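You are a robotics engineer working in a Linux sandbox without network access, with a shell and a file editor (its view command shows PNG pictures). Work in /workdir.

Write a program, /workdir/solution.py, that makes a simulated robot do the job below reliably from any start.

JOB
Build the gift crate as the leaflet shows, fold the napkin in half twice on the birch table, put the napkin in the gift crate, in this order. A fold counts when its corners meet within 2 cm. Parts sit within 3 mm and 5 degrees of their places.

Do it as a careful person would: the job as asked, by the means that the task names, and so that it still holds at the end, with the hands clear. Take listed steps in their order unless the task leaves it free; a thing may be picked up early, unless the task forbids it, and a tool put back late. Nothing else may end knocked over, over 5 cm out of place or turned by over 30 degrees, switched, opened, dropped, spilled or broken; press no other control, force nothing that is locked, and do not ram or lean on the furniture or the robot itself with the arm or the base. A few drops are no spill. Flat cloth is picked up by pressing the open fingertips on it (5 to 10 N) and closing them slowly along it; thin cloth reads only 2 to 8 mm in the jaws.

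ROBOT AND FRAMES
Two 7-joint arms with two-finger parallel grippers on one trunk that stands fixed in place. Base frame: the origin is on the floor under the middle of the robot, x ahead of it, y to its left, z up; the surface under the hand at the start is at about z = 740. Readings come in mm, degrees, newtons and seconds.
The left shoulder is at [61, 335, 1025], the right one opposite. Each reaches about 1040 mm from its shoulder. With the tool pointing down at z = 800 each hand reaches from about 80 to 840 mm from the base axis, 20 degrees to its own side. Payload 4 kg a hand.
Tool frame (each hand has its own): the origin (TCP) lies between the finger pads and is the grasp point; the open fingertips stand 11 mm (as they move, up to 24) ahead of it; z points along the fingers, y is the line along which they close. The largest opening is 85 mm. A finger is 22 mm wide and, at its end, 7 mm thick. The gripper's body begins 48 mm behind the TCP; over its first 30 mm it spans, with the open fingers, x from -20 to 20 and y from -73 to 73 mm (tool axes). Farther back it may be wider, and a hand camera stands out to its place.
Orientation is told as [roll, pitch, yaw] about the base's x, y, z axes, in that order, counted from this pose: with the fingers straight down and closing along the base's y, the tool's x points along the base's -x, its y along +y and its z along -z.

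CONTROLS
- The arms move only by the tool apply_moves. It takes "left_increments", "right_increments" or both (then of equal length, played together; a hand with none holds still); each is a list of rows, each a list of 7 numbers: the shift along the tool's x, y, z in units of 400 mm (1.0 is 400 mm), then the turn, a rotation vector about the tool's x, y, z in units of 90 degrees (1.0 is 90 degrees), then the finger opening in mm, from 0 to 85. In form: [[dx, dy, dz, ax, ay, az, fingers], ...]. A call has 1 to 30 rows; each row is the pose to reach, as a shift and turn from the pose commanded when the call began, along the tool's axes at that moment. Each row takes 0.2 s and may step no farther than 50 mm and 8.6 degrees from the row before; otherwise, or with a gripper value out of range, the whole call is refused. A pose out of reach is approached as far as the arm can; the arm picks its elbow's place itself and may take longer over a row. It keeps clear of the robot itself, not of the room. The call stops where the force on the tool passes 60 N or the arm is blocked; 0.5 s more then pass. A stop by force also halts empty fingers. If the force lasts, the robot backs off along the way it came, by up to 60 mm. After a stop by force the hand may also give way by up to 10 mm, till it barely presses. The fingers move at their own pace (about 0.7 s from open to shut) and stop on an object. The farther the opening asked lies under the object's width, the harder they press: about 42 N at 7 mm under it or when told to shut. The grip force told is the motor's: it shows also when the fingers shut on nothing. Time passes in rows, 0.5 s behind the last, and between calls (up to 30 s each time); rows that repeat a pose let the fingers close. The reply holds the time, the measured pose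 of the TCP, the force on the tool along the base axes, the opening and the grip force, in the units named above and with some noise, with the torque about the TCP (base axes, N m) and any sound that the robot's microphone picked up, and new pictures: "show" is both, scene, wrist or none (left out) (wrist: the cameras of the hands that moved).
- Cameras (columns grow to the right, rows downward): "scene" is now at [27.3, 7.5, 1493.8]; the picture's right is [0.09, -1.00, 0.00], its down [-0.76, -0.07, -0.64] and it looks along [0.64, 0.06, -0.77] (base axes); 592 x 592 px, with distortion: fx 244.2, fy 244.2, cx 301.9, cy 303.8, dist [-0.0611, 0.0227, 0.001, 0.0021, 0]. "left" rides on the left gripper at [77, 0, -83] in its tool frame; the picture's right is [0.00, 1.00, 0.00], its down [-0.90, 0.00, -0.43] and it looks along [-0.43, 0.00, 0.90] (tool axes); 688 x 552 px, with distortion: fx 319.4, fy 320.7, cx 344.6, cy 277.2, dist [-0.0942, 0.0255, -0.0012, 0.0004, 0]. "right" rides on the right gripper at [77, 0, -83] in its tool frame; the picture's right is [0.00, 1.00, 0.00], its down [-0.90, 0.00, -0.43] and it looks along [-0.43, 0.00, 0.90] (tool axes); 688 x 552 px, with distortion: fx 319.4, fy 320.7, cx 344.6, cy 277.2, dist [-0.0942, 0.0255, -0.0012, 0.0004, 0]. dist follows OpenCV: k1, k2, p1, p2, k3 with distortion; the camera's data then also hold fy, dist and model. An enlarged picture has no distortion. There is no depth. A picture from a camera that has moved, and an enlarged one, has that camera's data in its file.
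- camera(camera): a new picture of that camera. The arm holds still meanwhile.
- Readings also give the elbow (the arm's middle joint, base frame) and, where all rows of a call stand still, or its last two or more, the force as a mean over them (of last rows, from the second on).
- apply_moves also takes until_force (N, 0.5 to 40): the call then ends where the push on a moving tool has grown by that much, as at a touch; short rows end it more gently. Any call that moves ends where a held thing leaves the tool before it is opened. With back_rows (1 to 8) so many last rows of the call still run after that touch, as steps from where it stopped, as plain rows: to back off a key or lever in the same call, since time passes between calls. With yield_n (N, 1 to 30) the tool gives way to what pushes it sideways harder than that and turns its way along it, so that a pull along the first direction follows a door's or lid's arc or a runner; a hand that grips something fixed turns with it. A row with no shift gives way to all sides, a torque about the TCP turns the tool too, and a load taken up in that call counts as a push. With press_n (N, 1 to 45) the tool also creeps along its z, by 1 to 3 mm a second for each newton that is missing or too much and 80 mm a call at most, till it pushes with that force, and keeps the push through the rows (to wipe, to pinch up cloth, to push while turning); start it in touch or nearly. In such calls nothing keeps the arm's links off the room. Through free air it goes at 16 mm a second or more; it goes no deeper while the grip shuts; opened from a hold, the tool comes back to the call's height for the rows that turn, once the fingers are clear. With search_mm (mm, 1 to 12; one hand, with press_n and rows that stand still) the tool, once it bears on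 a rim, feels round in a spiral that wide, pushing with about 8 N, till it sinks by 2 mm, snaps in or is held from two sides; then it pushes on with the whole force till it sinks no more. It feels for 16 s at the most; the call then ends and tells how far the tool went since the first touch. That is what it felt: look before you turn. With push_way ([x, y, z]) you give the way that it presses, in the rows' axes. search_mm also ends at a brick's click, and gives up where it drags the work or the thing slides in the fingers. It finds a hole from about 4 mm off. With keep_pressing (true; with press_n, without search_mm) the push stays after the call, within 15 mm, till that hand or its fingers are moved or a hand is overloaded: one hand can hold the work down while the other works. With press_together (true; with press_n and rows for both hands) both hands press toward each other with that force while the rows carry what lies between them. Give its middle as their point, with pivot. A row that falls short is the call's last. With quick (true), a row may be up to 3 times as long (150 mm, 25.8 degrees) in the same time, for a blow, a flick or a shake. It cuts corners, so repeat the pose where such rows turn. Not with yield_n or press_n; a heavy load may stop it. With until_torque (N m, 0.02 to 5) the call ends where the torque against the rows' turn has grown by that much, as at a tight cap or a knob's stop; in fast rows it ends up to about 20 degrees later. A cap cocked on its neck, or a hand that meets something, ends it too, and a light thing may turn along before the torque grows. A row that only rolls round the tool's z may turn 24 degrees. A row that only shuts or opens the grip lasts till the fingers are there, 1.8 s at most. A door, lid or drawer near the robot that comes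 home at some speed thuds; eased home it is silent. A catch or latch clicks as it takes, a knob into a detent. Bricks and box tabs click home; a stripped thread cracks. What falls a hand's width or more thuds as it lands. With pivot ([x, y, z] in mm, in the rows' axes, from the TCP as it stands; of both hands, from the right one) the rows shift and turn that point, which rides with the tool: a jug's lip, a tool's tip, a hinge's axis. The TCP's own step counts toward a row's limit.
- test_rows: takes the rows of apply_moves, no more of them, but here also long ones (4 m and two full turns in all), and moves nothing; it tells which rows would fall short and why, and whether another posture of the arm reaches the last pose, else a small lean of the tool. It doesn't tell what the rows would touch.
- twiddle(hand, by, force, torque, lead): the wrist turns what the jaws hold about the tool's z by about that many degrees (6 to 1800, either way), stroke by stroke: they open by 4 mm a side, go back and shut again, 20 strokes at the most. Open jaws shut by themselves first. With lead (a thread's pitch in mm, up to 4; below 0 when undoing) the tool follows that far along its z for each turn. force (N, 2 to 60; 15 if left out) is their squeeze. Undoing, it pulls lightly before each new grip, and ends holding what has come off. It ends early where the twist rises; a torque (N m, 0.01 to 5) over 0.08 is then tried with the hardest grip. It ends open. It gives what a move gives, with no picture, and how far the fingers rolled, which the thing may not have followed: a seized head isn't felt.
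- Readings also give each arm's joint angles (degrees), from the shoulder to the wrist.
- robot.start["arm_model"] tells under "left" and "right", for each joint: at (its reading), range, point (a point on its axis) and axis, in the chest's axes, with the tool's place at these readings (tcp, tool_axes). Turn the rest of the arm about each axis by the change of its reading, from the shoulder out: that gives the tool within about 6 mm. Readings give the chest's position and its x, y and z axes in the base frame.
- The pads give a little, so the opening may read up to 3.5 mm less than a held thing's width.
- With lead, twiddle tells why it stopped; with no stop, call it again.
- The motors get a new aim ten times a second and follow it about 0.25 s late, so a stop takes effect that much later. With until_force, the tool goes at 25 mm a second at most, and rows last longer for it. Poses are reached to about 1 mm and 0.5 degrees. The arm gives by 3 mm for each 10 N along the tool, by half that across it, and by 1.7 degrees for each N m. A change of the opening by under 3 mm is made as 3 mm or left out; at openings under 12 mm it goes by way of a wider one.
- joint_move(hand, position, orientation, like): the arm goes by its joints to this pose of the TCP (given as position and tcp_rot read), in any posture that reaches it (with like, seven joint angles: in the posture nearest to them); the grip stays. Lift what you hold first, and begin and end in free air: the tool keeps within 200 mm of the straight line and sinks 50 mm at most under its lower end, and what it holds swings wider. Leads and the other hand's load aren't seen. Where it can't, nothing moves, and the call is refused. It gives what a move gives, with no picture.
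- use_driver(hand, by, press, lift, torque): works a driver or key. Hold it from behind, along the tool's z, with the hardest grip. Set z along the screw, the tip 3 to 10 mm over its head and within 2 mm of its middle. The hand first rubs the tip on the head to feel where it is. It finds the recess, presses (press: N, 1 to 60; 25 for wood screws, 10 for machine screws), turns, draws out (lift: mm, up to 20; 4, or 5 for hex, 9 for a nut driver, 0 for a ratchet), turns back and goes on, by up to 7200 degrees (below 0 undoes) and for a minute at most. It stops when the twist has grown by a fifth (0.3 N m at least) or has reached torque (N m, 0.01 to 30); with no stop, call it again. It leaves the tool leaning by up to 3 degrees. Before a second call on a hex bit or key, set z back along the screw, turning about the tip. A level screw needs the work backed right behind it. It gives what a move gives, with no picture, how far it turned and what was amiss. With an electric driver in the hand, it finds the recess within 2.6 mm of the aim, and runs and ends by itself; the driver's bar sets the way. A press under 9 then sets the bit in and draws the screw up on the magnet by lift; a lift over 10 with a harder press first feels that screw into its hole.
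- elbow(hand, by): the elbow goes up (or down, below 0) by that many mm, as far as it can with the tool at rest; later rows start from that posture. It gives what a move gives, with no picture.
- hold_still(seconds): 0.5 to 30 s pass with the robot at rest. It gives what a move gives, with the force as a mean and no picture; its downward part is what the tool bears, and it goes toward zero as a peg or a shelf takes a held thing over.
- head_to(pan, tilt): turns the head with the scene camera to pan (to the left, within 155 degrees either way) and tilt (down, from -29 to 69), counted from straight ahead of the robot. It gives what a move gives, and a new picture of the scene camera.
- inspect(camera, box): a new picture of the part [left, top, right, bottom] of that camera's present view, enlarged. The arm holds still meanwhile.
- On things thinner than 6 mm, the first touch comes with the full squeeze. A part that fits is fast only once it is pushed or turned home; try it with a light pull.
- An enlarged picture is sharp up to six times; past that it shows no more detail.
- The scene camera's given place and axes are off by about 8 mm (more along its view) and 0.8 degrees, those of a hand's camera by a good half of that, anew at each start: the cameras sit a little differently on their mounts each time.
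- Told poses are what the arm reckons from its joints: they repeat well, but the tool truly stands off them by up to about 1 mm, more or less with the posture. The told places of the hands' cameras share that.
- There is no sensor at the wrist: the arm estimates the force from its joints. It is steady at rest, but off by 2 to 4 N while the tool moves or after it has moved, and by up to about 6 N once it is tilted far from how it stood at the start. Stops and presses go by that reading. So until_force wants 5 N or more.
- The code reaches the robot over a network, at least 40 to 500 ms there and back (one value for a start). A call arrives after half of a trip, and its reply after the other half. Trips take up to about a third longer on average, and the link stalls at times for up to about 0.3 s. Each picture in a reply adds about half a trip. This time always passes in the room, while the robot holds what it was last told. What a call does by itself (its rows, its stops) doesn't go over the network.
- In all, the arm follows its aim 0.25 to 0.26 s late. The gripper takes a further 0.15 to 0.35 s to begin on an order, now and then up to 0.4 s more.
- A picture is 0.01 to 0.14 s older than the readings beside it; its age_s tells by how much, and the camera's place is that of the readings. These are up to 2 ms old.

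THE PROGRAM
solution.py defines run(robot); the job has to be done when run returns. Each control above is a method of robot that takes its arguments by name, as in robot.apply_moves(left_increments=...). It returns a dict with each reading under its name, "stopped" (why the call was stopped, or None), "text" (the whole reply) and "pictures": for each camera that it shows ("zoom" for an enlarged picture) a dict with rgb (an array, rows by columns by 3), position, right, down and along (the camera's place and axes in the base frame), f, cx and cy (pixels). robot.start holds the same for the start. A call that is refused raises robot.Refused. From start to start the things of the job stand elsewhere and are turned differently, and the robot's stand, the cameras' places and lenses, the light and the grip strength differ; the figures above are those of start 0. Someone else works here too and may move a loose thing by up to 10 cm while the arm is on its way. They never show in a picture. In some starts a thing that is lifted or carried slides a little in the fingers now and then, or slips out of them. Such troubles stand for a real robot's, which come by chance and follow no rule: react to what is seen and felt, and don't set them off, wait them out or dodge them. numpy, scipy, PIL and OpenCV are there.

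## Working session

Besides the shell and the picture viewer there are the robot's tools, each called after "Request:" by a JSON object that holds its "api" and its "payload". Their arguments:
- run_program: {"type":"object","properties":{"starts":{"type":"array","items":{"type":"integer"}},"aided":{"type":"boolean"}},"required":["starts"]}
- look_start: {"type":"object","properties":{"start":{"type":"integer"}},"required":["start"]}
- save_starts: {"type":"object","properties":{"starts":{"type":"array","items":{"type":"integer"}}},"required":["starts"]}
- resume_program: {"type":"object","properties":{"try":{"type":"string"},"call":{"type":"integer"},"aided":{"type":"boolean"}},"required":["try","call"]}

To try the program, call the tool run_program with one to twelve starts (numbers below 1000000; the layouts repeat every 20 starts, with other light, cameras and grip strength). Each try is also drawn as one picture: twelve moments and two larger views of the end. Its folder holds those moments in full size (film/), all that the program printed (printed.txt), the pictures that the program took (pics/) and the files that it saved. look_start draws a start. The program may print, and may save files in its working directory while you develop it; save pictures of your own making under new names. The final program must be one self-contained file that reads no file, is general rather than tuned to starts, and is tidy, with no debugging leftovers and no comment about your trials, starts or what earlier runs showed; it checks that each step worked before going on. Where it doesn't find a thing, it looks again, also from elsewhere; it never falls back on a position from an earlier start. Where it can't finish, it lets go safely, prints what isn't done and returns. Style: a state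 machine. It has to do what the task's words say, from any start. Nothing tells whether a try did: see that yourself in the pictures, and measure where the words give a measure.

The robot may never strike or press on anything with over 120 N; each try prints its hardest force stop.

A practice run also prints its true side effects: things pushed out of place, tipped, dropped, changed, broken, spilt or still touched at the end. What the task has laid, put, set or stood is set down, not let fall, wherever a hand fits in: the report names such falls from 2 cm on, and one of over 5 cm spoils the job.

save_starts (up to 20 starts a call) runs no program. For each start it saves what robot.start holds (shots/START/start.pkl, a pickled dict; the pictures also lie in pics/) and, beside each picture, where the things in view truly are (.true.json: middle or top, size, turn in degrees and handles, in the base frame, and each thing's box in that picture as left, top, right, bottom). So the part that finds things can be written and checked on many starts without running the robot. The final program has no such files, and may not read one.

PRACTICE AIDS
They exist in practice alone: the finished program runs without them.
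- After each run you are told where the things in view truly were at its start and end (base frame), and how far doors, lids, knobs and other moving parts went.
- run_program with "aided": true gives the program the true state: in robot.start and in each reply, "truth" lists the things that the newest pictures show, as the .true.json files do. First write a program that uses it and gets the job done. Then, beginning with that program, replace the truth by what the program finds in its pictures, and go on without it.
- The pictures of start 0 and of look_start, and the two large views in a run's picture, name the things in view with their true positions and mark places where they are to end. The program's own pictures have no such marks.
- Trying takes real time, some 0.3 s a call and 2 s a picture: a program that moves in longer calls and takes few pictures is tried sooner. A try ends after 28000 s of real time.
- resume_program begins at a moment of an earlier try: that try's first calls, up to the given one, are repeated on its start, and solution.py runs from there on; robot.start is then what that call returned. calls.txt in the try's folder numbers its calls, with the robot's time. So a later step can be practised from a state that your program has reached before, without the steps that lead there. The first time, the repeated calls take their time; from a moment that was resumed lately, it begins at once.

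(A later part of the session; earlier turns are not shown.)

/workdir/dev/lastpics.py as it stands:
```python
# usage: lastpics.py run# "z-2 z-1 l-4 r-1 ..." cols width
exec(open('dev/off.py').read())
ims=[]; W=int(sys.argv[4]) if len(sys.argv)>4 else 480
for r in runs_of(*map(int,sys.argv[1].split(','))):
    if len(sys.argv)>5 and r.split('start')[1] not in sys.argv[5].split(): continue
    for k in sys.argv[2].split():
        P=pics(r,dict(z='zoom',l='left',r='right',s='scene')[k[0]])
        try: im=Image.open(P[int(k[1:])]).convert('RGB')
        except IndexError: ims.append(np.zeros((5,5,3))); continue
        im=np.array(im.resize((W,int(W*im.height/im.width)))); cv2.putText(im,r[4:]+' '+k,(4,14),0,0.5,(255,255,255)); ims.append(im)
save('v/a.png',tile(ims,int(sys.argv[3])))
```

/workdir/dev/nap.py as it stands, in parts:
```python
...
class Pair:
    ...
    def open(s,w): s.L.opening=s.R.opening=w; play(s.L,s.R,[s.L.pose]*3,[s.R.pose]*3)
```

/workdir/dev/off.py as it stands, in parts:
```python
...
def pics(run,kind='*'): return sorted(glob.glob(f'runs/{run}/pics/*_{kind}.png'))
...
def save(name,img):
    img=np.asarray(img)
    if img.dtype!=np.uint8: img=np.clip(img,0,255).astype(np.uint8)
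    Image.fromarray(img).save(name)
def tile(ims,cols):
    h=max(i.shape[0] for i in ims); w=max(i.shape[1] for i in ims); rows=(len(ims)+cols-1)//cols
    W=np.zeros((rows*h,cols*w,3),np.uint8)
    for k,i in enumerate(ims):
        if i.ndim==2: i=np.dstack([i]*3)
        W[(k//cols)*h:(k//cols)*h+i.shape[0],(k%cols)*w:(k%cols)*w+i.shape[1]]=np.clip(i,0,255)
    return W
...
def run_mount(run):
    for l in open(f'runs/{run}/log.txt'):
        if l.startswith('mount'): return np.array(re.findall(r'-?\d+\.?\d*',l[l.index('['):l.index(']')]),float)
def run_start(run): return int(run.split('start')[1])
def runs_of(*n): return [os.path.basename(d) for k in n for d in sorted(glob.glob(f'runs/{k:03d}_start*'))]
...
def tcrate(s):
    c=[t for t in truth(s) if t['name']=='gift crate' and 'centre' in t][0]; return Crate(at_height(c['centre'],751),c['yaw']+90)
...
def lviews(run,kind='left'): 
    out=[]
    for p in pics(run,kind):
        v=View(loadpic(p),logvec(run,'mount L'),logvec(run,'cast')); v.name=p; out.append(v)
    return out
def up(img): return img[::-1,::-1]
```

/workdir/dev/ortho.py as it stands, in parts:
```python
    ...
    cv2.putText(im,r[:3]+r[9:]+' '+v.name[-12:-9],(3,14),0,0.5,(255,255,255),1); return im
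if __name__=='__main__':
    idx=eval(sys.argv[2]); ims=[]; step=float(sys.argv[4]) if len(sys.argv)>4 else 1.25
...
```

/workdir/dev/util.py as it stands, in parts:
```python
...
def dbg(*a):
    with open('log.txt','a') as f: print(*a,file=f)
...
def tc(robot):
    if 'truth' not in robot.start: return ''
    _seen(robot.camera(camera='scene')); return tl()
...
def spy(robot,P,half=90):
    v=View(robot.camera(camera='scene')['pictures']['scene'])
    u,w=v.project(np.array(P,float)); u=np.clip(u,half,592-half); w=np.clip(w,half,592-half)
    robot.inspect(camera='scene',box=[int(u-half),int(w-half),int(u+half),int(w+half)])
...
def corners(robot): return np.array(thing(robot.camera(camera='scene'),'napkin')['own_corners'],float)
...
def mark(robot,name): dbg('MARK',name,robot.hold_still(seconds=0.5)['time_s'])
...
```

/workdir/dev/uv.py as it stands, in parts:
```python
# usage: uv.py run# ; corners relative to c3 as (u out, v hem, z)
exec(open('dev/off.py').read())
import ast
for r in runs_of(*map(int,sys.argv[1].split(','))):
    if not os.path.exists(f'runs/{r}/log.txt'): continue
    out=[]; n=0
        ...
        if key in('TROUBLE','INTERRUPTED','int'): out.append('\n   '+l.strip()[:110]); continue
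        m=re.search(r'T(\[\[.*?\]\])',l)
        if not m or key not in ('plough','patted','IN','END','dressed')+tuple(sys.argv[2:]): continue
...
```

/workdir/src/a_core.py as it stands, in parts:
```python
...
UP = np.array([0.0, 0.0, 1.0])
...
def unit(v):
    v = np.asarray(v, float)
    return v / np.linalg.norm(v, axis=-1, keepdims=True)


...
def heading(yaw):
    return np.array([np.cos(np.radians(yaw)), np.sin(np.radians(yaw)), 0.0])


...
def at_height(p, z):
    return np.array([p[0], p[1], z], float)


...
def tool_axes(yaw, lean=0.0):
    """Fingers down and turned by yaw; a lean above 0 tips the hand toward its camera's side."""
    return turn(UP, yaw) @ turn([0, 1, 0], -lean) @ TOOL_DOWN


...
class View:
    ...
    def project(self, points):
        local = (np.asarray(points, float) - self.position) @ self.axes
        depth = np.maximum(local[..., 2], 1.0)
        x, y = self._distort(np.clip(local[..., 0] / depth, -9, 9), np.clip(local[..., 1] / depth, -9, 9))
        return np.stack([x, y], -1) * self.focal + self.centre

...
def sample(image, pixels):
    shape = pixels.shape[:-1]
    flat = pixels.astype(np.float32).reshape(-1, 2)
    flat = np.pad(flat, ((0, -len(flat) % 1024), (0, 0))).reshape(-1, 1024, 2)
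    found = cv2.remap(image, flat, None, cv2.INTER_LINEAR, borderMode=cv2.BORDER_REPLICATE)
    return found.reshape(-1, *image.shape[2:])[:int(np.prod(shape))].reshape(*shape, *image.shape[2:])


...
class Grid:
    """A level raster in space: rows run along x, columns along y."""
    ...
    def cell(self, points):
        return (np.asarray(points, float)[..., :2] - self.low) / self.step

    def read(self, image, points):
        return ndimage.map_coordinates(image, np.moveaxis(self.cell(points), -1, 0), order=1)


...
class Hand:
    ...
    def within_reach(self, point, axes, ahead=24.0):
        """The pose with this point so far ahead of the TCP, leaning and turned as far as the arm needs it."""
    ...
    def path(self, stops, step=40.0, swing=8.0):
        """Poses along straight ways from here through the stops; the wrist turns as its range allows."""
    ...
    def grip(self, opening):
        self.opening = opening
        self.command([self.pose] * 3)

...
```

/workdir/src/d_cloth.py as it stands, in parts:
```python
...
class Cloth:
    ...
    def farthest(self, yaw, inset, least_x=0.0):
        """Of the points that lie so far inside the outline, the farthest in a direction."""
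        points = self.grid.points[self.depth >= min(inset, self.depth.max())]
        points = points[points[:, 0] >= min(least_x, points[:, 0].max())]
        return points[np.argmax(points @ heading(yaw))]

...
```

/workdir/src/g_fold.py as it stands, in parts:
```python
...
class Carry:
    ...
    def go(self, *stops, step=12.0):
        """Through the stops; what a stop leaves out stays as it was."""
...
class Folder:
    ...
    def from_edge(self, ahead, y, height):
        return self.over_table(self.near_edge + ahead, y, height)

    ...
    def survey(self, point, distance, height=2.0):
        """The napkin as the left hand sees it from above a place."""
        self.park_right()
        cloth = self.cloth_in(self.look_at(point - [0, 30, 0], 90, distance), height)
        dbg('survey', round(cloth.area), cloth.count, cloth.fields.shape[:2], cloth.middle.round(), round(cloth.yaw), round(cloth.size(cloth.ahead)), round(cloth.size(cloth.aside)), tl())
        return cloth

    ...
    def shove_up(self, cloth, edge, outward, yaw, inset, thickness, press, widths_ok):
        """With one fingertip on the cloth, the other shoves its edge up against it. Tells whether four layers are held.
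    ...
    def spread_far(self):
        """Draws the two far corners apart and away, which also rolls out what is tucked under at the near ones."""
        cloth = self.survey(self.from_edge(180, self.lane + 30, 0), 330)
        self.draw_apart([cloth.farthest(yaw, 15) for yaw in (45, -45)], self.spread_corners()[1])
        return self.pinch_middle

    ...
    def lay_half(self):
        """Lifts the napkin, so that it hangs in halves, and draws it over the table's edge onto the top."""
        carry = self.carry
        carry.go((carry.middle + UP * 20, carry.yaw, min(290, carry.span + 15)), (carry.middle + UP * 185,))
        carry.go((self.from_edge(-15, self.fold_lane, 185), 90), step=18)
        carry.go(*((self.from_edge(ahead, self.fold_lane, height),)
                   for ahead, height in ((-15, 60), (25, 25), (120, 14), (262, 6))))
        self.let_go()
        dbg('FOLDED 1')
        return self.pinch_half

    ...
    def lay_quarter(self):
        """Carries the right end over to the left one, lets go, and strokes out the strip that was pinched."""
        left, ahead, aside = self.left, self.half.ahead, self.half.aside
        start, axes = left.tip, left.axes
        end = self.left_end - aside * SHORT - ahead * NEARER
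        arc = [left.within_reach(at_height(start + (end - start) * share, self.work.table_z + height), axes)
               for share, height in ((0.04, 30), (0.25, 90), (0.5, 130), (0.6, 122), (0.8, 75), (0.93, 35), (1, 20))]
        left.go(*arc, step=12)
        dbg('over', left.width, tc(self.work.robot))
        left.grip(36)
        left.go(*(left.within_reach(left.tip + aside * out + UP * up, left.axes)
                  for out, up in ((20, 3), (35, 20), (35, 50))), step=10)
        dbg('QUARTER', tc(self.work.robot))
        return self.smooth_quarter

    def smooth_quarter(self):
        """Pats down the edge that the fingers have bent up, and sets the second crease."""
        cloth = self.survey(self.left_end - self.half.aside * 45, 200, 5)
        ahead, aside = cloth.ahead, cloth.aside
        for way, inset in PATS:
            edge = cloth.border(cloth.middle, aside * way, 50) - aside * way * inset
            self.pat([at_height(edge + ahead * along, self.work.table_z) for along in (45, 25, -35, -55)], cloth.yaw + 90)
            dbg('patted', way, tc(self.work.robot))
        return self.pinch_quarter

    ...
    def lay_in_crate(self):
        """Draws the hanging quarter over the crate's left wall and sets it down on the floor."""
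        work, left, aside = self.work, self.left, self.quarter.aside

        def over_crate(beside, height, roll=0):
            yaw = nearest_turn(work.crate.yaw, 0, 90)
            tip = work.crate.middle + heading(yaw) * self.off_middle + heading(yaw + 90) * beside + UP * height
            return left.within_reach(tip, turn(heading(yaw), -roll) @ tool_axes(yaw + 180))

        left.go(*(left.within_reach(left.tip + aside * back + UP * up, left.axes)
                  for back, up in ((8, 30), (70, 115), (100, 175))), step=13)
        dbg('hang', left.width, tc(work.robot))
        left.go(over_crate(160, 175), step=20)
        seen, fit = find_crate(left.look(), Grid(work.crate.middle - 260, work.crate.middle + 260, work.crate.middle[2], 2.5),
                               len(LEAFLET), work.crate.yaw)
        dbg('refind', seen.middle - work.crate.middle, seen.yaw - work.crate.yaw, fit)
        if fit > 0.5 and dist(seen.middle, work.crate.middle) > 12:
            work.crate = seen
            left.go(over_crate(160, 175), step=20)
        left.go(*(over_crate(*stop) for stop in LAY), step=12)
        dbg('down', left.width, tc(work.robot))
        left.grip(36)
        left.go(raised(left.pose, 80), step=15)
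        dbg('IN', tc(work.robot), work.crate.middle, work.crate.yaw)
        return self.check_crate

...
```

```bash
cd /workdir; for r in 113_start226 122_start236 113_start230 113_start231 113_start220; do echo == $r; sed -n '/MARK flat/,$p' runs/$r/log.txt | grep -v "^hem\|^still\|^hands\|^MARK\|^- " | cut -c1-210 | head -14; done; ls -d runs/107* runs/*start107; cat dev/lib53.py dev/lib54.py | head -40
```

```text
== 113_start226
pinch at [[374.4, 392.5], [373.0, 115.9]]
pinch [2.3, 2.3] T[[261, 413, 741], [235, 100, 741], [527, 99, 742], [517, 419, 741]] d03=256 d12=292 all=426
carried [375. 255. 927.  89. 290.] [2.3, 2.0] T[[385, 421, 786], [367, 107, 781], [392, 100, 783], [386, 416, 780]] d03=8 d12=26 all=321
carried [187. 230. 924.  90. 290.] [2.3, 1.6] T[[195, 398, 785], [190, 85, 780], [196, 95, 754], [205, 406, 784]] d03=13 d12=28 all=321
INTERRUPTED stopped in row 9 (right hand): the held thing left the tool; the commanded pose is now the measured one t=830.9 right p=[463.9  84.8 768.6] rot=[0.3, 0.6, -89.8] F=[-1.5, 0.6, 0.8] w=0.0 q=[36, 54, 
t=830.9 left p=[463.5 374.9 768.5] rot=[-0.2, 0.0, 90.3] F=[0.1, 0.2, 1.1] w=2.0 q=[-10, 38, -5, 114, 7, 28, 90] stop=stopped in row 9 (right hand): the held thing left the tool; the commanded pose is now the
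t=830.9 right p=[463.9  84.8 768.6] rot=[0.3, 0.6, -89.8] F=[-1.5, 0.6, 0.8] w=0.0 q=[36, 54, -18, 77, 19, 51, 31] stop=stopped in row 9 (right hand): the held thing left the tool; the commanded pose is now the
int ['stopped in row 9 (right hand): the held thing left the tool; the commanded pose is now the measured one']
int ['stopped in row 9 (right hand): the held thing left the tool; the commanded pose is now the measured one']
TROUBLE stopped
== 122_start236
pinch at [[379.8, 395.6], [374.8, 119.7]]
pinch [1.9, 1.1] T[[280, 404, 741], [235, 103, 741], [523, 99, 742], [523, 419, 741]] d03=243 d12=288 all=428
survey 83898 57 (8, 8) [389. 253. 742.] 0 287 302 T[[279, 405, 741], [233, 103, 741], [529, 103, 742], [523, 419, 741]] d03=244 d12=296 all=429
survey 83939 58 (8, 8) [389. 253. 742.] 0 287 303 T[[279, 405, 741], [233, 103, 741], [529, 103, 742], [523, 419, 741]] d03=244 d12=296 all=429
dragged [array([238., 398., 743.]), array([240., 116., 741.])]
survey 91142 64 (8, 8) [376. 256. 742.] 2 305 305 T[[223, 417, 741], [218, 97, 741], [527, 105, 742], [524, 423, 741]] d03=301 d12=309 all=447
dragged [array([522., 398., 741.]), array([522., 115., 742.])]
survey 91991 64 (8, 8) [385. 255. 742.] 0 307 305 T[[223, 418, 743], [220, 102, 741], [536, 101, 742], [535, 421, 741]] d03=312 d12=316 all=448
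pinch at [[376.1, 397.3], [372.7, 118.8]]
pinch [1.9, 1.5] T[[238, 422, 742], [232, 101, 741], [521, 101, 742], [518, 421, 741]] d03=280 d12=289 all=429
carried [375. 259. 926.  89. 290.] [1.9, 0.7] T[[408, 423, 792], [245, 231, 741], [512, 241, 742], [349, 425, 785]] d03=59 d12=267 all=267
carried [189. 230. 925.  90. 290.] [1.9, 0.7] T[[201, 395, 789], [241, 215, 741], [393, 359, 742], [162, 373, 780]] d03=46 d12=209 all=235
carried [466. 230. 746.  90. 290.] [1.9, 0.7] 
FOLDED 1
== 113_start230
pinch at [[375.8, 392.1], [376.4, 115.2]]
pinch [2.0, 2.5] T[[284, 407, 741], [237, 96, 741], [526, 98, 742], [519, 417, 741]] d03=235 d12=289 all=427
carried [377. 255. 926.  90. 290.] [2.0, 2.5] T[[379, 421, 783], [369, 106, 774], [379, 106, 776], [381, 415, 780]] d03=7 d12=10 all=315
carried [187. 230. 924.  90. 290.] [2.0, 2.5] T[[191, 397, 785], [182, 83, 774], [193, 83, 777], [194, 391, 781]] d03=8 d12=11 all=314
carried [464. 230. 745.  90. 290.] [2.0, 2.5] 
FOLDED 1
survey 45691 32 (4, 8) [401. 230. 742.] -2 158 304 T[[327, 398, 743], [316, 80, 741], [322, 78, 741], [324, 392, 741]] d03=7 d12=6 all=320
top length 69.9197936490162
top length 74.64719336830088
ends [array([392.05, 389.3 , 742.16]), array([386.52,  77.79, 742.16])] recess 1.0
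plough 4.5 [388.7 101.1 740.7] T[[326, 393, 743], [330, 75, 741], [335, 74, 741], [325, 389, 741]] d03=5 d12=5 all=319
over 4.0 T[[326, 394, 743], [327, 328, 759], [333, 330, 754], [325, 390, 741]] d03=5 d12=8 all=68
QUARTER T[[325, 394, 742], [317, 395, 742], [321, 384, 755], [325, 390, 741]] d03=4 d12=17 all=17
survey 22837 16 (4, 4) [395. 320. 744.] 3 149 147 T[[325, 394, 742], [317, 395, 742], [321, 384, 755], [325, 390, 741]] d03=4 d12=17 all=17
== 113_start231
pinch at [[402.8, 392.4], [402.0, 115.0]]
pinch [2.1, 0.0] T[[302, 405, 741], [266, 94, 741], [549, 98, 742], [543, 420, 741]] d03=241 d12=283 all=428
survey 83425 61 (8, 8) [415. 249. 741.] 1 284 303 T[[296, 406, 741], [264, 93, 741], [557, 103, 742], [543, 419, 741]] d03=247 d12=293 all=429
pinch at [[403.7, 392.5], [402.4, 117.1]]
pinch [2.1, 2.9] T[[279, 414, 744], [276, 93, 741], [546, 98, 742], [542, 420, 741]] d03=263 d12=270 all=422
carried [404. 255. 927.  89. 289.] [2.1, 2.9] T[[410, 403, 793], [379, 91, 804], [406, 95, 783], [414, 412, 780]] d03=16 d12=34 all=324
carried [238. 230. 924.  90. 289.] [2.1, 2.9] T[[248, 377, 792], [212, 68, 805], [246, 69, 784], [248, 387, 779]] d03=16 d12=40 all=322
carried [515. 230. 745.  90. 289.] [2.1, 2.9] 
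FOLDED 1
survey 44747 31 (4, 8) [454. 222. 742.] 0 155 299 T[[382, 380, 746], [381, 63, 741], [385, 64, 741], [375, 382, 743]] d03=8 d12=4 all=319
top length 66.9154060153579
top length 66.3271163988191
ends [array([444.23, 374.86, 741.75]), array([441.02,  67.37, 741.75])] recess -0.6
plough 4.7 [442.3  89.7 740.8] T[[381, 377, 746], [394, 64, 747], [397, 68, 741], [375, 379, 743]] d03=7 d12=8 all=316
== 113_start220
runs/084_start107
runs/107_start143
runs/107_start160
runs/107_start161
runs/107_start162
runs/107_start166
runs/107_start167
runs/107_start169
runs/107_start170
runs/107_start171
runs/107_start172
runs/107_start174
runs/107_start176
def side(f,P,d=200,lean=55,half=110):
    R=f.right; f.travel(R,R.within_reach(P,tool_axes(90,lean),d),85); v=R.look(); R.look_closer(v,np.array([P+[-half,0,0],P+[half,0,0]]),0)
def tipzoom(L):
    v=L.look(); L.look_closer(v,np.array([L.tip+L.axes[:,1]*45,L.tip-L.axes[:,1]*45]),0)
def transfer10(f,robot,q=48,tilt=1.0,inset=43,h=3,press=7,look=True,end=42):
    global FOUR_LAYERS
    FOUR_LAYERS=(2.0,14); L=f.left; w=f.work
    C=corners(robot); cloth=f.survey(at_height(C.mean(0)+[75,-45,0],740),200,5); ahead,aside=cloth.ahead,cloth.aside
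    corner=cloth.border(cloth.middle+ahead*45,aside); edge=cloth.border(corner-aside*q,ahead,10); off=(edge-cloth.middle)@aside
    if not f.shove_up(cloth,edge,ahead,90,inset,h,press): return
    if look: tipzoom(L)
    a=np.degrees(np.arctan2(off,70))*tilt; t=L.tip; ax=L.axes
    back=-(ahead*np.cos(np.radians(a))+aside*np.sin(np.radians(a)))
    top=175+abs(a)*0.9
    L.go(*(L.within_reach(t+back*b+UP*u,turn(-ahead,a*s)@ax) for b,u,s in ((8,30,0.1),(70,115,0.6),(100,top,1))),step=13)
    dbg('hang',L.width,a,tc(robot))
    yaw=nearest_turn(w.crate.yaw,0,90); A,S=heading(yaw),heading(yaw+90); trail=S-A*np.tan(np.radians(a))
    def over(k,hh,s): return L.within_reach(w.crate.middle+A*off-S*end+trail*(k+end)*np.cos(np.radians(a))+UP*hh,turn(S,a*s)@tool_axes(yaw))
    L.go(over(160,top,1),step=20); dbg('hang',L.width,tc(robot))
    if look: side(f,L.tip-UP*80,230,60); f.park_right()
    L.go(*(over(*s) for s in ((150,top-45,.9),(96,80,.5),(0,55,.3),(12-end,36,.15),(-end,8,0))),step=12); dbg('down',L.width,tc(robot))
    L.grip(36); L.go(raised(L.pose,80),step=15); f.look_at(w.crate.middle,0,140); dbg('END',tl())
def plough_q(f,robot,q,inset=43,h=3,press=7):
    global FOUR_LAYERS
    FOUR_LAYERS=(2.0,14)
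    C=corners(robot); cloth=f.survey(at_height(C.mean(0)+[75,-45,0],740),200,5); ahead,aside=cloth.ahead,cloth.aside
    corner=cloth.border(cloth.middle+ahead*45,aside); edge=cloth.border(corner-aside*q,ahead,10); off=(edge-cloth.middle)@aside
    f.shove_up(cloth,edge,ahead,90,inset,h,press); return cloth,off
def transfer11(f,robot,q=60,end=42,low=12,lead=170,look=True,over=66):
    L=f.left; w=f.work; cloth,off=plough_q(f,robot,q)
    yaw=nearest_turn(w.crate.yaw,0,90); A,S=heading(yaw),heading(yaw+90)
    p0=at_height(L.tip,740+low); p3=at_height(w.crate.middle+A*off+S*160,740+low)
    s=np.linspace(0,1,200)[:,None]; B=(1-s)**3*p0+3*s*(1-s)**2*(p0+cloth.ahead*lead)+3*s*s*(1-s)*(p3+S*110)+s**3*p3
    def at(k,hh): return w.crate.middle+A*off+S*k+UP*hh
    for a,b in zip([p3,at(112,over-11),at(80,over-11),at(0,50),at(12-end,36)],[at(112,over-11),at(80,over-11),at(0,50),at(12-end,36),at(-end,8)]): B=np.vstack([B,np.linspace(a,b,20)[1:]])
    tail=(p0-cloth.ahead*50)[:2]; P=[]
    for p in B:
        d=unit(p[:2]-tail); tail=p[:2]-d*50; P.append(L.within_reach(p,tool_axes(yaw_of(d)+90)))
    L.go(*P[:200:10],P[199],step=10); dbg('hang',L.width,L.tip,tc(robot))
    if look: spy(robot,L.tip+S*60,60)
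```

```bash
cd /workdir; cat dev/sub.py; cat > dev/lib56.py <<'F'
def pluck(f,cloth,tip,outward,inset=30,thick=2,press=7,yaw=None):
    yaw=yaw if yaw is not None else 135
    return f.shove_up(cloth,tip,outward,yaw,inset,thick,press,(0.9,20))
def hang_drag(f,robot,high=330,end=330,y=None,shake=False,yaw=None):
    L=f.left; y=y or f.lane; ax=L.axes
    L.go(L.within_reach(L.tip+UP*30,ax),L.within_reach(f.from_edge(110,y,high),ax),step=20)
    dbg('hang',L.width,tc(robot)); spy(robot,L.tip-UP*150,110)
    if yaw is not None: ax=tool_axes(yaw)
    L.go(L.within_reach(f.from_edge(-25,y,high),ax),step=20)
    dbg('hang2',L.width,tc(robot))
    L.go(*(L.within_reach(f.from_edge(a,y,h),ax) for a,h in ((-25,70),(25,30),(120,18),(end,8))),step=14)
    L.grip(36); L.go(L.within_reach(L.tip+UP*90,L.axes),step=15)
    c=f.survey(f.from_edge(190,y,0),330); return c
F
cat > dev/e65.py <<'F'
@resumed
def run(w,f,robot):
    C=corners(robot); cloth=f.survey(at_height(C.mean(0)+[75,-75,0],740),230,5)
    out=heading(-45); tip=cloth.farthest(-45,1)
    dbg('pluck',pluck(f,cloth,tip,out,38,3))
    cloth=hang_drag(f,robot,260,300)
    for k in range(2):
        tip=cloth.farthest(180,1); out=unit(at_height(tip-cloth.middle,0))
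        ok=pluck(f,cloth,tip,out,26,1); dbg('pluck',ok,tip)
        if not ok: break
        cloth=hang_drag(f,robot,380,360)
F
bash dev/rs e65 113_start228 ""; grep "edges\|^tray" runs/113_start228/log.txt
```

```text
def sub(path, old, new):
    s=open(path).read(); assert s.count(old)==1,(path,old,s.count(old)); open(path,'w').write(s.replace(old,new))
def between(path, a, b, new):
    s=open(path).read(); i=s.index(a); j=s.index(b,i) if b else len(s); assert s.count(a)==1,a; open(path,'w').write(s[:i]+new+s[j:])
A,B,C,D,Fb,G,Z=['src/'+n+'.py' for n in 'a_core b_slats c_crate d_cloth f_build g_fold z_run'.split()]
edges 203.0 689.6136135416605 335
tray [658.89 409.67 755.49] 9.0 0.7230356591088429 cloth [ 3.7  -4.37  6.  ] 2.9271420081096924 23777.0
```

Request:
{"api": "resume_program", "payload": {"try": "113_start228", "call": 501, "aided": true}}

```text
start 228: the program ran to its end; ended at 858 s after 82 calls; force stops 0; side effects: none; picture: runs/130_start228/film.png
truly, at the start (base frame, mm): gift crate middle [404.0, -46.0, 770.0], turned -92.0 degrees; purple slat middle [237.0, -272.0, 752.0], turned 94.0 degrees; purple slat middle [284.0, -320.0, 752.0], turned -90.0 degrees; orange slat middle [461.0, -318.0, 752.0], turned -90.0 degrees; orange slat middle [497.0, -320.0, 752.0], turned -90.0 degrees; purple slat middle [319.0, -322.0, 752.0], turned -90.0 degrees; purple slat middle [355.0, -318.0, 752.0], turned -90.0 degrees; orange slat middle [532.0, -322.0, 752.0], turned -90.0 degrees; orange slat middle [707.0, -320.0, 744.0], turned -62.0 degrees; purple slat middle [390.0, -320.0, 752.0], turned -90.0 degrees; purple slat middle [426.0, -322.0, 752.0], turned -90.0 degrees; napkin middle [657.0, 411.0, 759.0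], its own corners [[565.0, 490.0, 745.0], [593.0, 310.0, 756.0], [746.0, 329.0, 745.0], [724.0, 509.0, 745.0]], 30% lying open; birch table top [498.0, 100.0, 740.0], turned -90.0 degrees; gift crate top [404.0, -46.0, 751.0], turned -92.0 degrees; crate leaflet middle [666.0, 60.0, 873.0], turned -91.0 degrees; slat board middle [408.0, -320.0, 744.0], turned -90.0 degrees
truly, at the end (base frame, mm): gift crate middle [405.0, -46.0, 770.0], turned -93.0 degrees; purple slat middle [301.0, -41.0, 791.0], turned 87.0 degrees; purple slat middle [508.0, -51.0, 791.0], turned -93.0 degrees; orange slat middle [410.0, 58.0, 764.0], turned 177.0 degrees; orange slat middle [401.0, -150.0, 764.0], turned 177.0 degrees; purple slat middle [509.0, -50.0, 773.0], turned -92.0 degrees; purple slat middle [301.0, -41.0, 773.0], turned -93.0 degrees; orange slat middle [409.0, 59.0, 782.0], turned 177.0 degrees; orange slat middle [400.0, -149.0, 782.0], turned 177.0 degrees; purple slat middle [509.0, -51.0, 755.0], turned -93.0 degrees; purple slat middle [300.0, -40.0, 755.0], turned -93.0 degrees; napkin middle [498.0, 320.0, 748.0], its own corners [[620.0, 292.0, 769.0], [388.0, 421.0, 742.0], [357.0, 347.0, 741.0], [604.0, 318.0, 774.0]], 37% lying open; birch table top [498.0, 100.0, 740.0], turned -90.0 degrees; gift crate top [405.0, -46.0, 751.0], turned -93.0 degrees; slat board middle [408.0, -320.0, 744.0], turned -90.0 degrees; crate leaflet middle [666.0, 60.0, 873.0], turned -91.0 degrees
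```

```bash
cd /workdir; grep -v "^still\|^mount\|^cast\|^edges\|^tray" runs/130_start228/log.txt | cut -c1-200; rm -f v/a.png; ls runs/130_start228/pics | grep png | tr '\n' ' '; python3 dev/lastpics.py 130 "z0 l2 z1 l4 z2 l6" 3 500
```

```text
survey 22786 16 (4, 4) [392. 382. 745.] 3 152 146 T[[322, 451, 742], [314, 458, 742], [315, 450, 746], [324, 449, 741]] d03=3 d12=9 all=13
plough 2.8 [443.7 336.6 743.2] T[[316, 455, 742], [310, 460, 742], [315, 448, 746], [318, 454, 741]] d03=2 d12=14 all=14
pluck True
hang 2.8 T[[260, 282, 806], [299, 289, 817], [286, 286, 835], [281, 276, 811]] d03=22 d12=22 all=41
hang2 2.8 T[[125, 275, 807], [163, 289, 818], [151, 288, 836], [146, 263, 814]] d03=25 d12=22 all=42
survey 21842 0 (0, 2) [414. 354. 742.] 38 202 132 T[[299, 268, 746], [319, 366, 741], [338, 381, 746], [299, 295, 750]] d03=27 d12=25 all=120
plough 2.4 [322.  291.8 741.5] T[[328, 281, 764], [315, 364, 741], [335, 379, 747], [317, 296, 754]] d03=21 d12=26 all=100
pluck True [305. 281. 742.]
hang 2.0 T[[320, 324, 1142], [408, 347, 845], [418, 347, 858], [310, 340, 1133]] d03=21 d12=16 all=311
hang2 2.0 T[[183, 324, 1142], [243, 334, 837], [255, 335, 849], [173, 339, 1132]] d03=21 d12=17 all=311
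survey 32156 13 (4, 5) [414. 320. 742.] -25 208 155 T[[601, 330, 762], [355, 418, 741], [299, 359, 741], [576, 338, 755]] d03=27 d12=81 all=304
plough 1.2 [286.5 263.5 743. ] T[[600, 331, 761], [346, 412, 741], [295, 354, 741], [575, 336, 756]] d03=26 d12=77 all=307
pluck True [268. 256. 742.]
hang 0.0 T[[600, 331, 761], [349, 414, 741], [295, 354, 741], [575, 336, 756]] d03=26 d12=81 all=307
hang2 0.0 T[[600, 331, 761], [349, 414, 741], [295, 354, 741], [575, 336, 756]] d03=26 d12=81 all=307
survey 29958 8 (2, 4) [477. 328. 742.] -18 242 124 T[[620, 292, 769], [388, 421, 742], [357, 347, 741], [604, 318, 774]] d03=31 d12=80 all=270
555_scene.png 556_scene.png 559_left.png 561_left.png 569_scene.png 572_scene.png 573_scene.png 574_zoom.png 576_scene.png 584_left.png 586_left.png 594_scene.png 597_scene.png 598_scene.png 599_zoom.png 601_scene.png 610_left.png 612_left.png 620_scene.png 623_scene.png 624_scene.png 625_zoom.png 627_scene.png 636_left.png 
```

View /workdir/v/a.png

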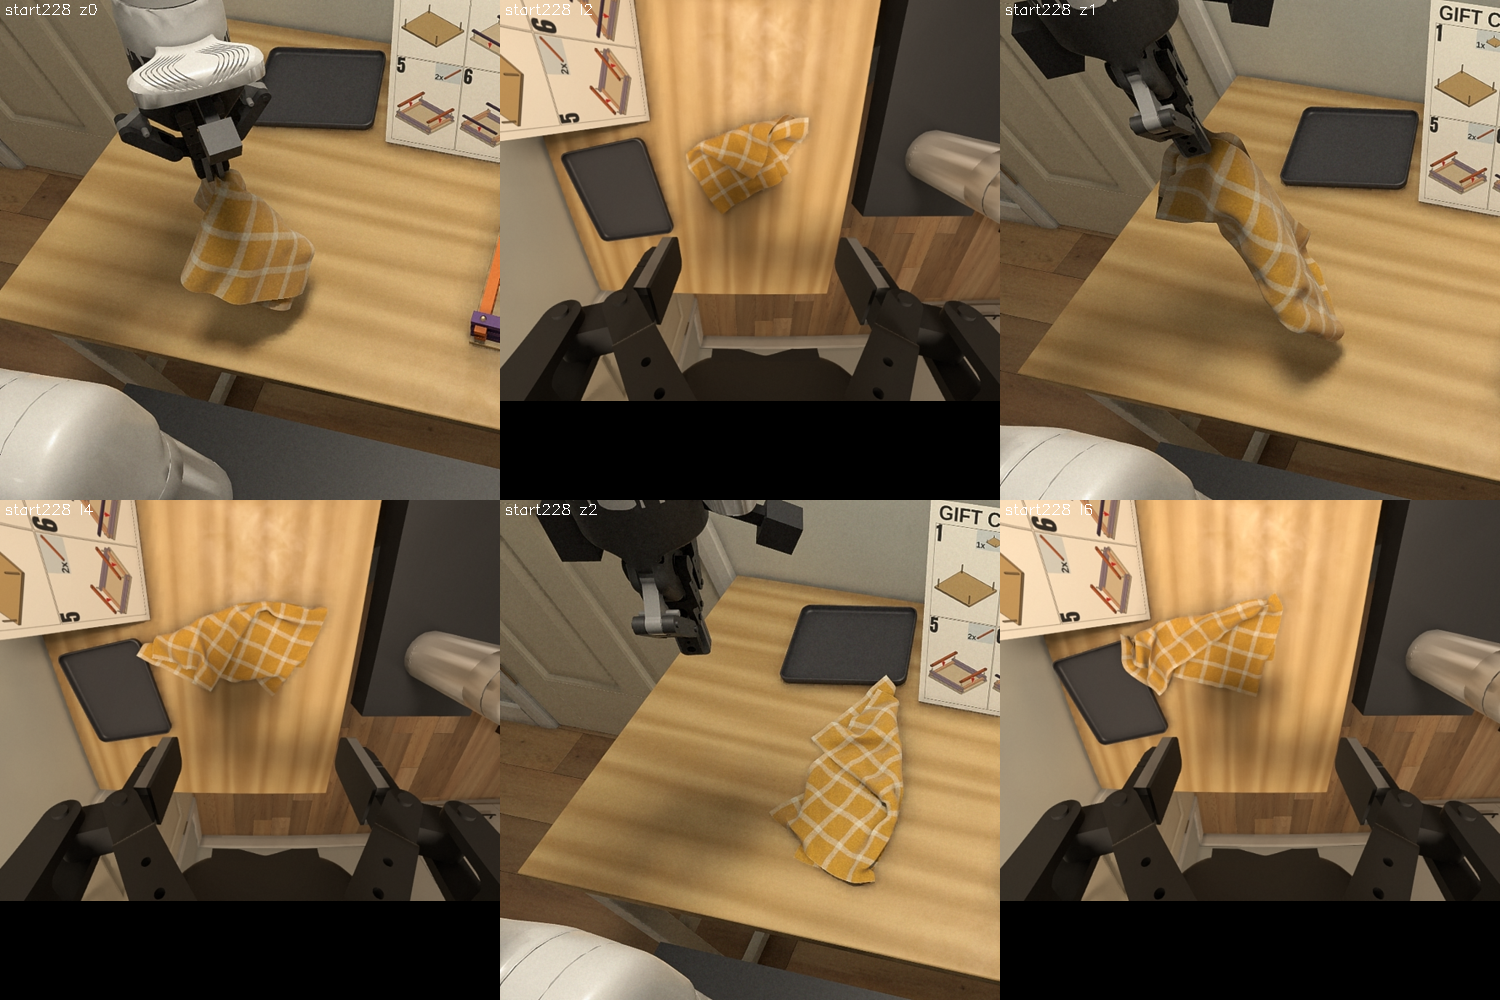

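```bash
cd /workdir; cat > dev/sheet.py <<'F'
# usage: sheet.py run#s mark(half|quarter|flat) cols [scale]; orthophoto of the survey just before each mark
exec(open('dev/off.py').read())
import ast
def marked(r,name):
    L=open(f'runs/{r}/log.txt').read().split('\n'); calls=[l.split() for l in open(f'runs/{r}/calls.txt') if l[:1].isdigit() or l.strip()[:1].isdigit()]
    P=pics(r,'left'); N=[int(os.path.basename(p).split('_')[0]) for p in P]; out=[]
    T=[json.load(open(p[:-4]+'.json')).get('time_s') for p in P]
    for i,l in enumerate(L):
        if l.startswith('MARK '+name):
            t=float(l.split()[2]); s=[x for x in L[:i] if x.startswith('survey')][-1]
            mid=np.array(re.findall(r'-?\d+\.?\d*',s[s.index('['):s.index(']')]),float); m=re.search(r'T(\[\[.*?\]\])',s)
            call=max(int(c[0].rstrip(':.')) for c in calls if float(c[1])<=t+0.051)
            out.append((call,mid,np.array(ast.literal_eval(m.group(1)),float) if m else None,s))
    return out,P,N
if __name__=='__main__':
  r='122_start243'; print(open(f'runs/{r}/calls.txt').read()[:400]); print(json.load(open(pics(r,'left')[3][:-4]+'.json')))
F
python3 dev/sheet.py; grep -n "camera" runs/122_start243/calls.txt | tail -32 | cut -c1-80; ls runs/122_start243/pics | grep png | tail -32 | tr '\n' ' '
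```

```text
1 1.1 s apply_moves
2 3.6 s apply_moves
3 4.5 s apply_moves
4 8.2 s joint_move
5 11.6 s apply_moves
6 11.7 s camera
7 15.8 s apply_moves
8 15.9 s camera
9 19.4 s apply_moves
10 19.5 s camera
11 24.3 s apply_moves
12 24.4 s camera
13 27.3 s apply_moves
14 27.4 s camera
15 30.3 s apply_moves
16 30.4 s camera
17 33.9 s apply_moves
18 35.9 s apply_moves
19 36.2 s camera
20 38.7 s apply_moves
21 38.8 s
{'position': [312.5, -132.8, 1021.8], 'right': [0.0013, 1.0, -0.0003], 'down': [0.9041, -0.001, 0.4273], 'along': [0.4273, -0.0008, -0.9041], 'f': 319.4, 'cx': 344.6, 'cy': 277.2, 'fy': 320.7, 'dist': [-0.0942, 0.0255, -0.0012, 0.0004, 0], 'model': 'radial', 'age_s': 0.043}
300:300 421.7 s camera
305:305 427.6 s camera
310:310 436.8 s camera
312:312 440.4 s camera
314:314 442.2 s camera
316:316 445.4 s camera
318:318 448.7 s camera
320:320 451.4 s camera
323:323 457.1 s camera
335:335 488.8 s camera
352:352 523.5 s camera
371:371 561.6 s camera
377:377 571.2 s camera
390:390 596.4 s camera
392:392 600.8 s camera
394:394 604.6 s camera
402:402 625.6 s camera
405:405 630.5 s camera
413:413 642.9 s camera
417:417 651.6 s camera
420:420 655.8 s camera
423:423 660.1 s camera
433:433 677.4 s camera
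436:436 680.8 s camera
439:439 685.6 s camera
446:446 697.3 s camera
449:449 702.5 s camera
452:452 707.5 s camera
455:455 714.7 s camera
458:458 718.3 s camera
460:460 721.8 s camera
462:462 724.2 s camera
345_right.png 350_left.png 352_left.png 355_left.png 357_left.png 359_left.png 361_left.png 364_left.png 377_left.png 396_left.png 416_left.png 422_left.png 436_scene.png 438_scene.png 440_scene.png 448_left.png 451_left.png 460_scene.png 464_scene.png 467_scene.png 470_left.png 480_scene.png 483_left.png 486_left.png 493_scene.png 496_scene.png 499_left.png 502_scene.png 505_scene.png 507_left.png 509_left.png 510_zoom.png 
```

```bash
cd /workdir; cat > dev/sheet.py <<'F'
# usage: sheet.py run#s (flat|half|quarter|crate) cols px ; orthophotos of the surveys
exec(open('dev/off.py').read())
import ast
def surveys(r):
    S=[l for l in open(f'runs/{r}/log.txt') if l.startswith('survey')]
    if not S: return []
    L=open(f'runs/{r}/log.txt').read().split('\n'); state=None; out=[]
    V=[v for v in lviews(r) if abs(v.picture['right'][0]+1)<0.06 and v.position[2]>985]
    k=0
    for l in L:
        if l.startswith('- '): state=l[2:]
        if l.startswith('survey') or l.startswith('END'):
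            m=re.search(r'T(\[\[.*?\]\])',l); C=np.array(ast.literal_eval(m.group(1)),float) if m else None
            mid=np.array(re.findall(r'-?\d+\.?\d*',l[l.index('['):l.index(']')]),float) if l[0]=='s' else None
            out.append([state,mid,C,l])
    for o,v in zip(out[::-1],V[::-1]): o.append(v)
    return out
def ortho(v,mid,hx,hy,step,z):
    g=Grid(mid-[hx,hy,0],mid+[hx,hy,0],z,step); return g,sample(v.rgb.astype(np.float32),v.project(g.points))
if __name__=='__main__':
    kind=sys.argv[2]; ims=[]; step=float(sys.argv[4])
    st,hx,hy,z=dict(flat=('pinch_middle',190,190,742),half=('pinch_half',105,185,743),quarter=('pinch_quarter',105,105,745),raw=('smooth_quarter',105,105,745),crate=('check_crate',120,120,756))[kind]
    for r in runs_of(*map(int,sys.argv[1].split(','))):
        if len(sys.argv)>5 and r.split('start')[1] not in sys.argv[5].split(): continue
        if not os.path.exists(f'runs/{r}/log.txt'): continue
        S=[s for s in surveys(r) if s[0]==st and len(s)>4]
        for s in S[:1] if kind!='flat' else S[-1:]:
            mid=s[1] if s[1] is not None else tcrate(run_start(r)).middle
            g,im=ortho(s[4],mid,hx,hy,step,z); im=np.ascontiguousarray(up(im)).astype(np.uint8)
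            if s[2] is not None:
                for k,c in enumerate(s[2]):
                    a,b=np.array(g.shape)-1-g.cell(c); cv2.circle(im,(int(b),int(a)),2,[(255,0,0),(0,160,0),(0,0,255),(0,0,0)][k],-1)
            cv2.putText(im,r[9:]+' '+' '.join(re.findall(r'(?:d03|d12|all)=(\d+)',s[3])),(3,12),0,0.45,(0,0,0)); ims.append(im)
    save('v/a.png',tile(ims,int(sys.argv[3])))
F
rm -f v/a.png; python3 dev/sheet.py 113,122 half 5 1.0
```

```text
(no output)
```

View /workdir/v/a.png

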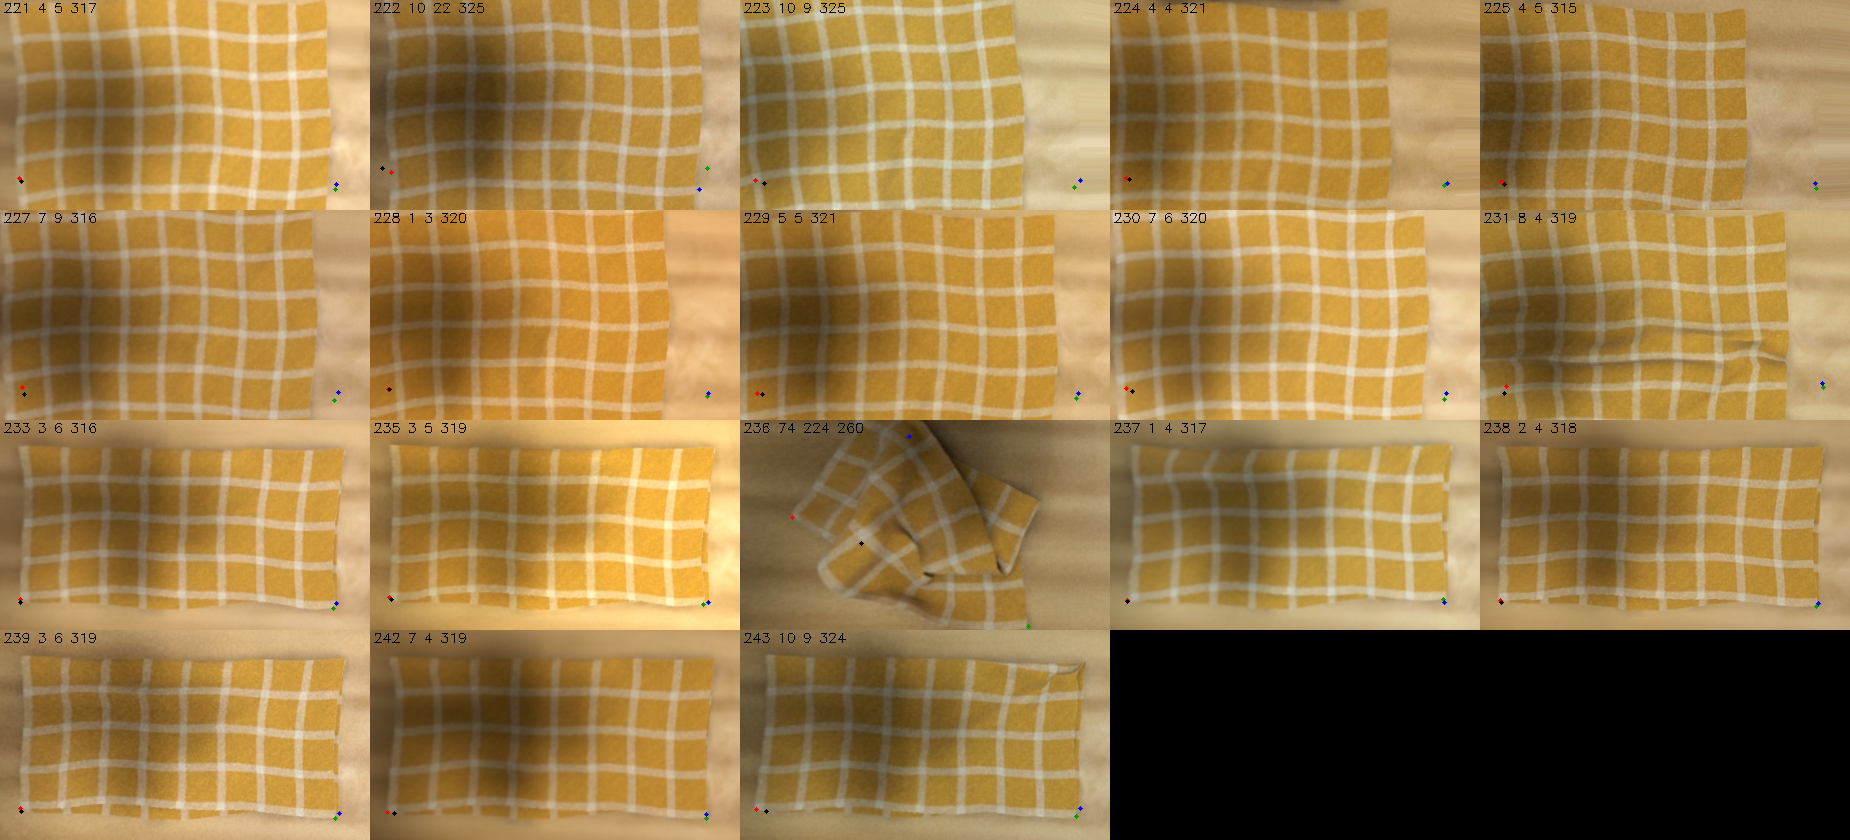

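```bash
cd /workdir; for d in runs/122_* runs/113_*; do echo -n "${d#runs/} open: "; grep "^down \[" $d/log.txt | grep -o " w=[0-9.]*" | head -5 | tr -d '\n'; echo -n " | grip:"; grep "^grip" $d/log.txt | grep -o " w=[0-9.]*" | head -4 | tr -d '\n'; echo -n " | "; grep "^pinch \[\|^carried" $d/log.txt | grep -o "\[[0-9.]*, [0-9.]*\]" | tr -d '\n '; echo; done | sed 's/ w=/ /g'
```

```text
122_start232 open:  25.7 26.4 26.4 26.0 26.0 | grip: 13.9 13.9 13.9 13.9 | 
122_start233 open:  25.9 26.4 26.4 25.6 25.9 | grip: 14.1 14.1 14.1 14.1 | [1.6,2.4][1.6,1.6][1.6,1.6][1.6,1.6]
122_start234 open:  26.4 26.4 26.4 25.7 26.0 | grip: 13.9 13.9 13.9 13.9 | 
122_start235 open:  25.9 25.9 25.6 25.9 25.9 | grip: 14.1 14.1 14.1 14.1 | [1.9,1.9][1.9,1.9][1.9,1.9][1.9,1.9]
122_start236 open:  26.3 25.5 26.3 25.9 25.5 | grip: 14.1 14.1 14.1 14.1 | [1.9,1.1][1.9,1.5][1.9,0.7][1.9,0.7][1.9,0.7]
122_start237 open:  26.0 26.4 25.6 26.4 26.4 | grip: 14.0 14.0 14.0 14.0 | [2.0,2.3][2.0,2.0][2.0,2.0][2.0,2.0]
122_start238 open:  26.0 26.0 26.0 25.6 25.6 | grip: 14.0 14.0 0.0 14.0 | [2.0,2.0][2.0,2.0][2.0,2.0][2.0,2.0]
122_start239 open:  26.0 26.0 26.0 26.0 26.0 | grip: 14.1 14.1 0.0 14.1 | [2.1,2.3][2.1,2.3][2.1,2.3][2.1,2.3]
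122_start240 open:  26.1 26.1 26.1 26.1 26.4 | grip: 14.1 14.1 14.1 14.1 | 
122_start241 open:  25.8 26.2 25.8 25.5 25.5 | grip: 14.1 14.1 14.1 14.1 | 
122_start242 open:  26.2 26.2 26.2 25.5 26.2 | grip: 14.0 14.0 14.0 14.0 | [2.1,2.1][2.1,2.1][2.1,2.1][2.1,2.1]
122_start243 open:  26.0 26.0 26.0 26.0 26.4 | grip: 14.0 14.0 14.0 14.0 | [2.0,2.0][2.0,2.0][2.0,2.0][1.6,2.0]
113_start220 open:  26.5 26.0 26.5 26.5 26.0 | grip: 14.0 14.0 14.0 14.0 | 
113_start221 open:  26.4 25.7 26.0 26.4 25.7 | grip: 13.9 13.9 13.9 13.9 | [1.9,1.9][1.9,1.9][1.9,1.9][1.9,1.9]
113_start222 open:  25.6 26.3 26.3 26.3 26.3 | grip: 14.0 14.0 14.0 14.0 | [2.5,3.2][2.5,1.1][2.5,1.1][2.5,1.1]
113_start223 open:  26.0 26.8 26.0 25.5 26.0 | grip: 14.0 14.0 14.0 14.0 | [2.3,2.9][2.3,2.1][2.3,2.1][2.1,2.1]
113_start224 open:  26.4 26.4 25.6 25.9 25.6 | grip: 13.9 13.9 13.9 0.0 | [2.4,2.4][1.9,1.9][1.9,1.9][1.9,1.9]
113_start225 open:  25.6 26.0 26.0 25.6 26.4 | grip: 14.0 14.0 14.0 14.0 | [1.6,2.0][1.6,2.0][1.6,2.0][1.6,2.0]
113_start226 open:  26.5 26.5 26.5 26.1 26.1 | grip: 14.0 14.0 0.0 14.0 | [2.3,2.3][2.3,2.0][2.3,1.6]
113_start227 open:  25.7 25.7 25.7 26.5 25.9 | grip: 14.0 14.0 14.0 14.0 | [1.6,1.9][1.6,1.9][1.6,1.9][1.6,1.9]
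113_start228 open:  26.4 25.6 26.4 26.0 25.6 | grip: 14.0 14.0 14.0 14.0 | [1.6,2.0][1.6,2.0][1.6,2.0][1.6,2.0]
113_start229 open:  26.3 26.3 25.6 26.3 25.9 | grip: 14.0 14.0 14.0 14.0 | [1.4,2.5][1.4,2.5][1.4,2.5][1.4,2.5]
113_start230 open:  26.0 26.0 26.5 26.5 26.0 | grip: 14.0 14.0 14.0 14.0 | [2.0,2.5][2.0,2.5][2.0,2.5][2.0,2.5]
113_start231 open:  26.0 26.0 26.5 26.5 25.5 | grip: 14.0 14.0 14.0 0.0 | [2.1,0.0][2.1,2.9][2.1,2.9][2.1,2.9][2.1,2.9]
```

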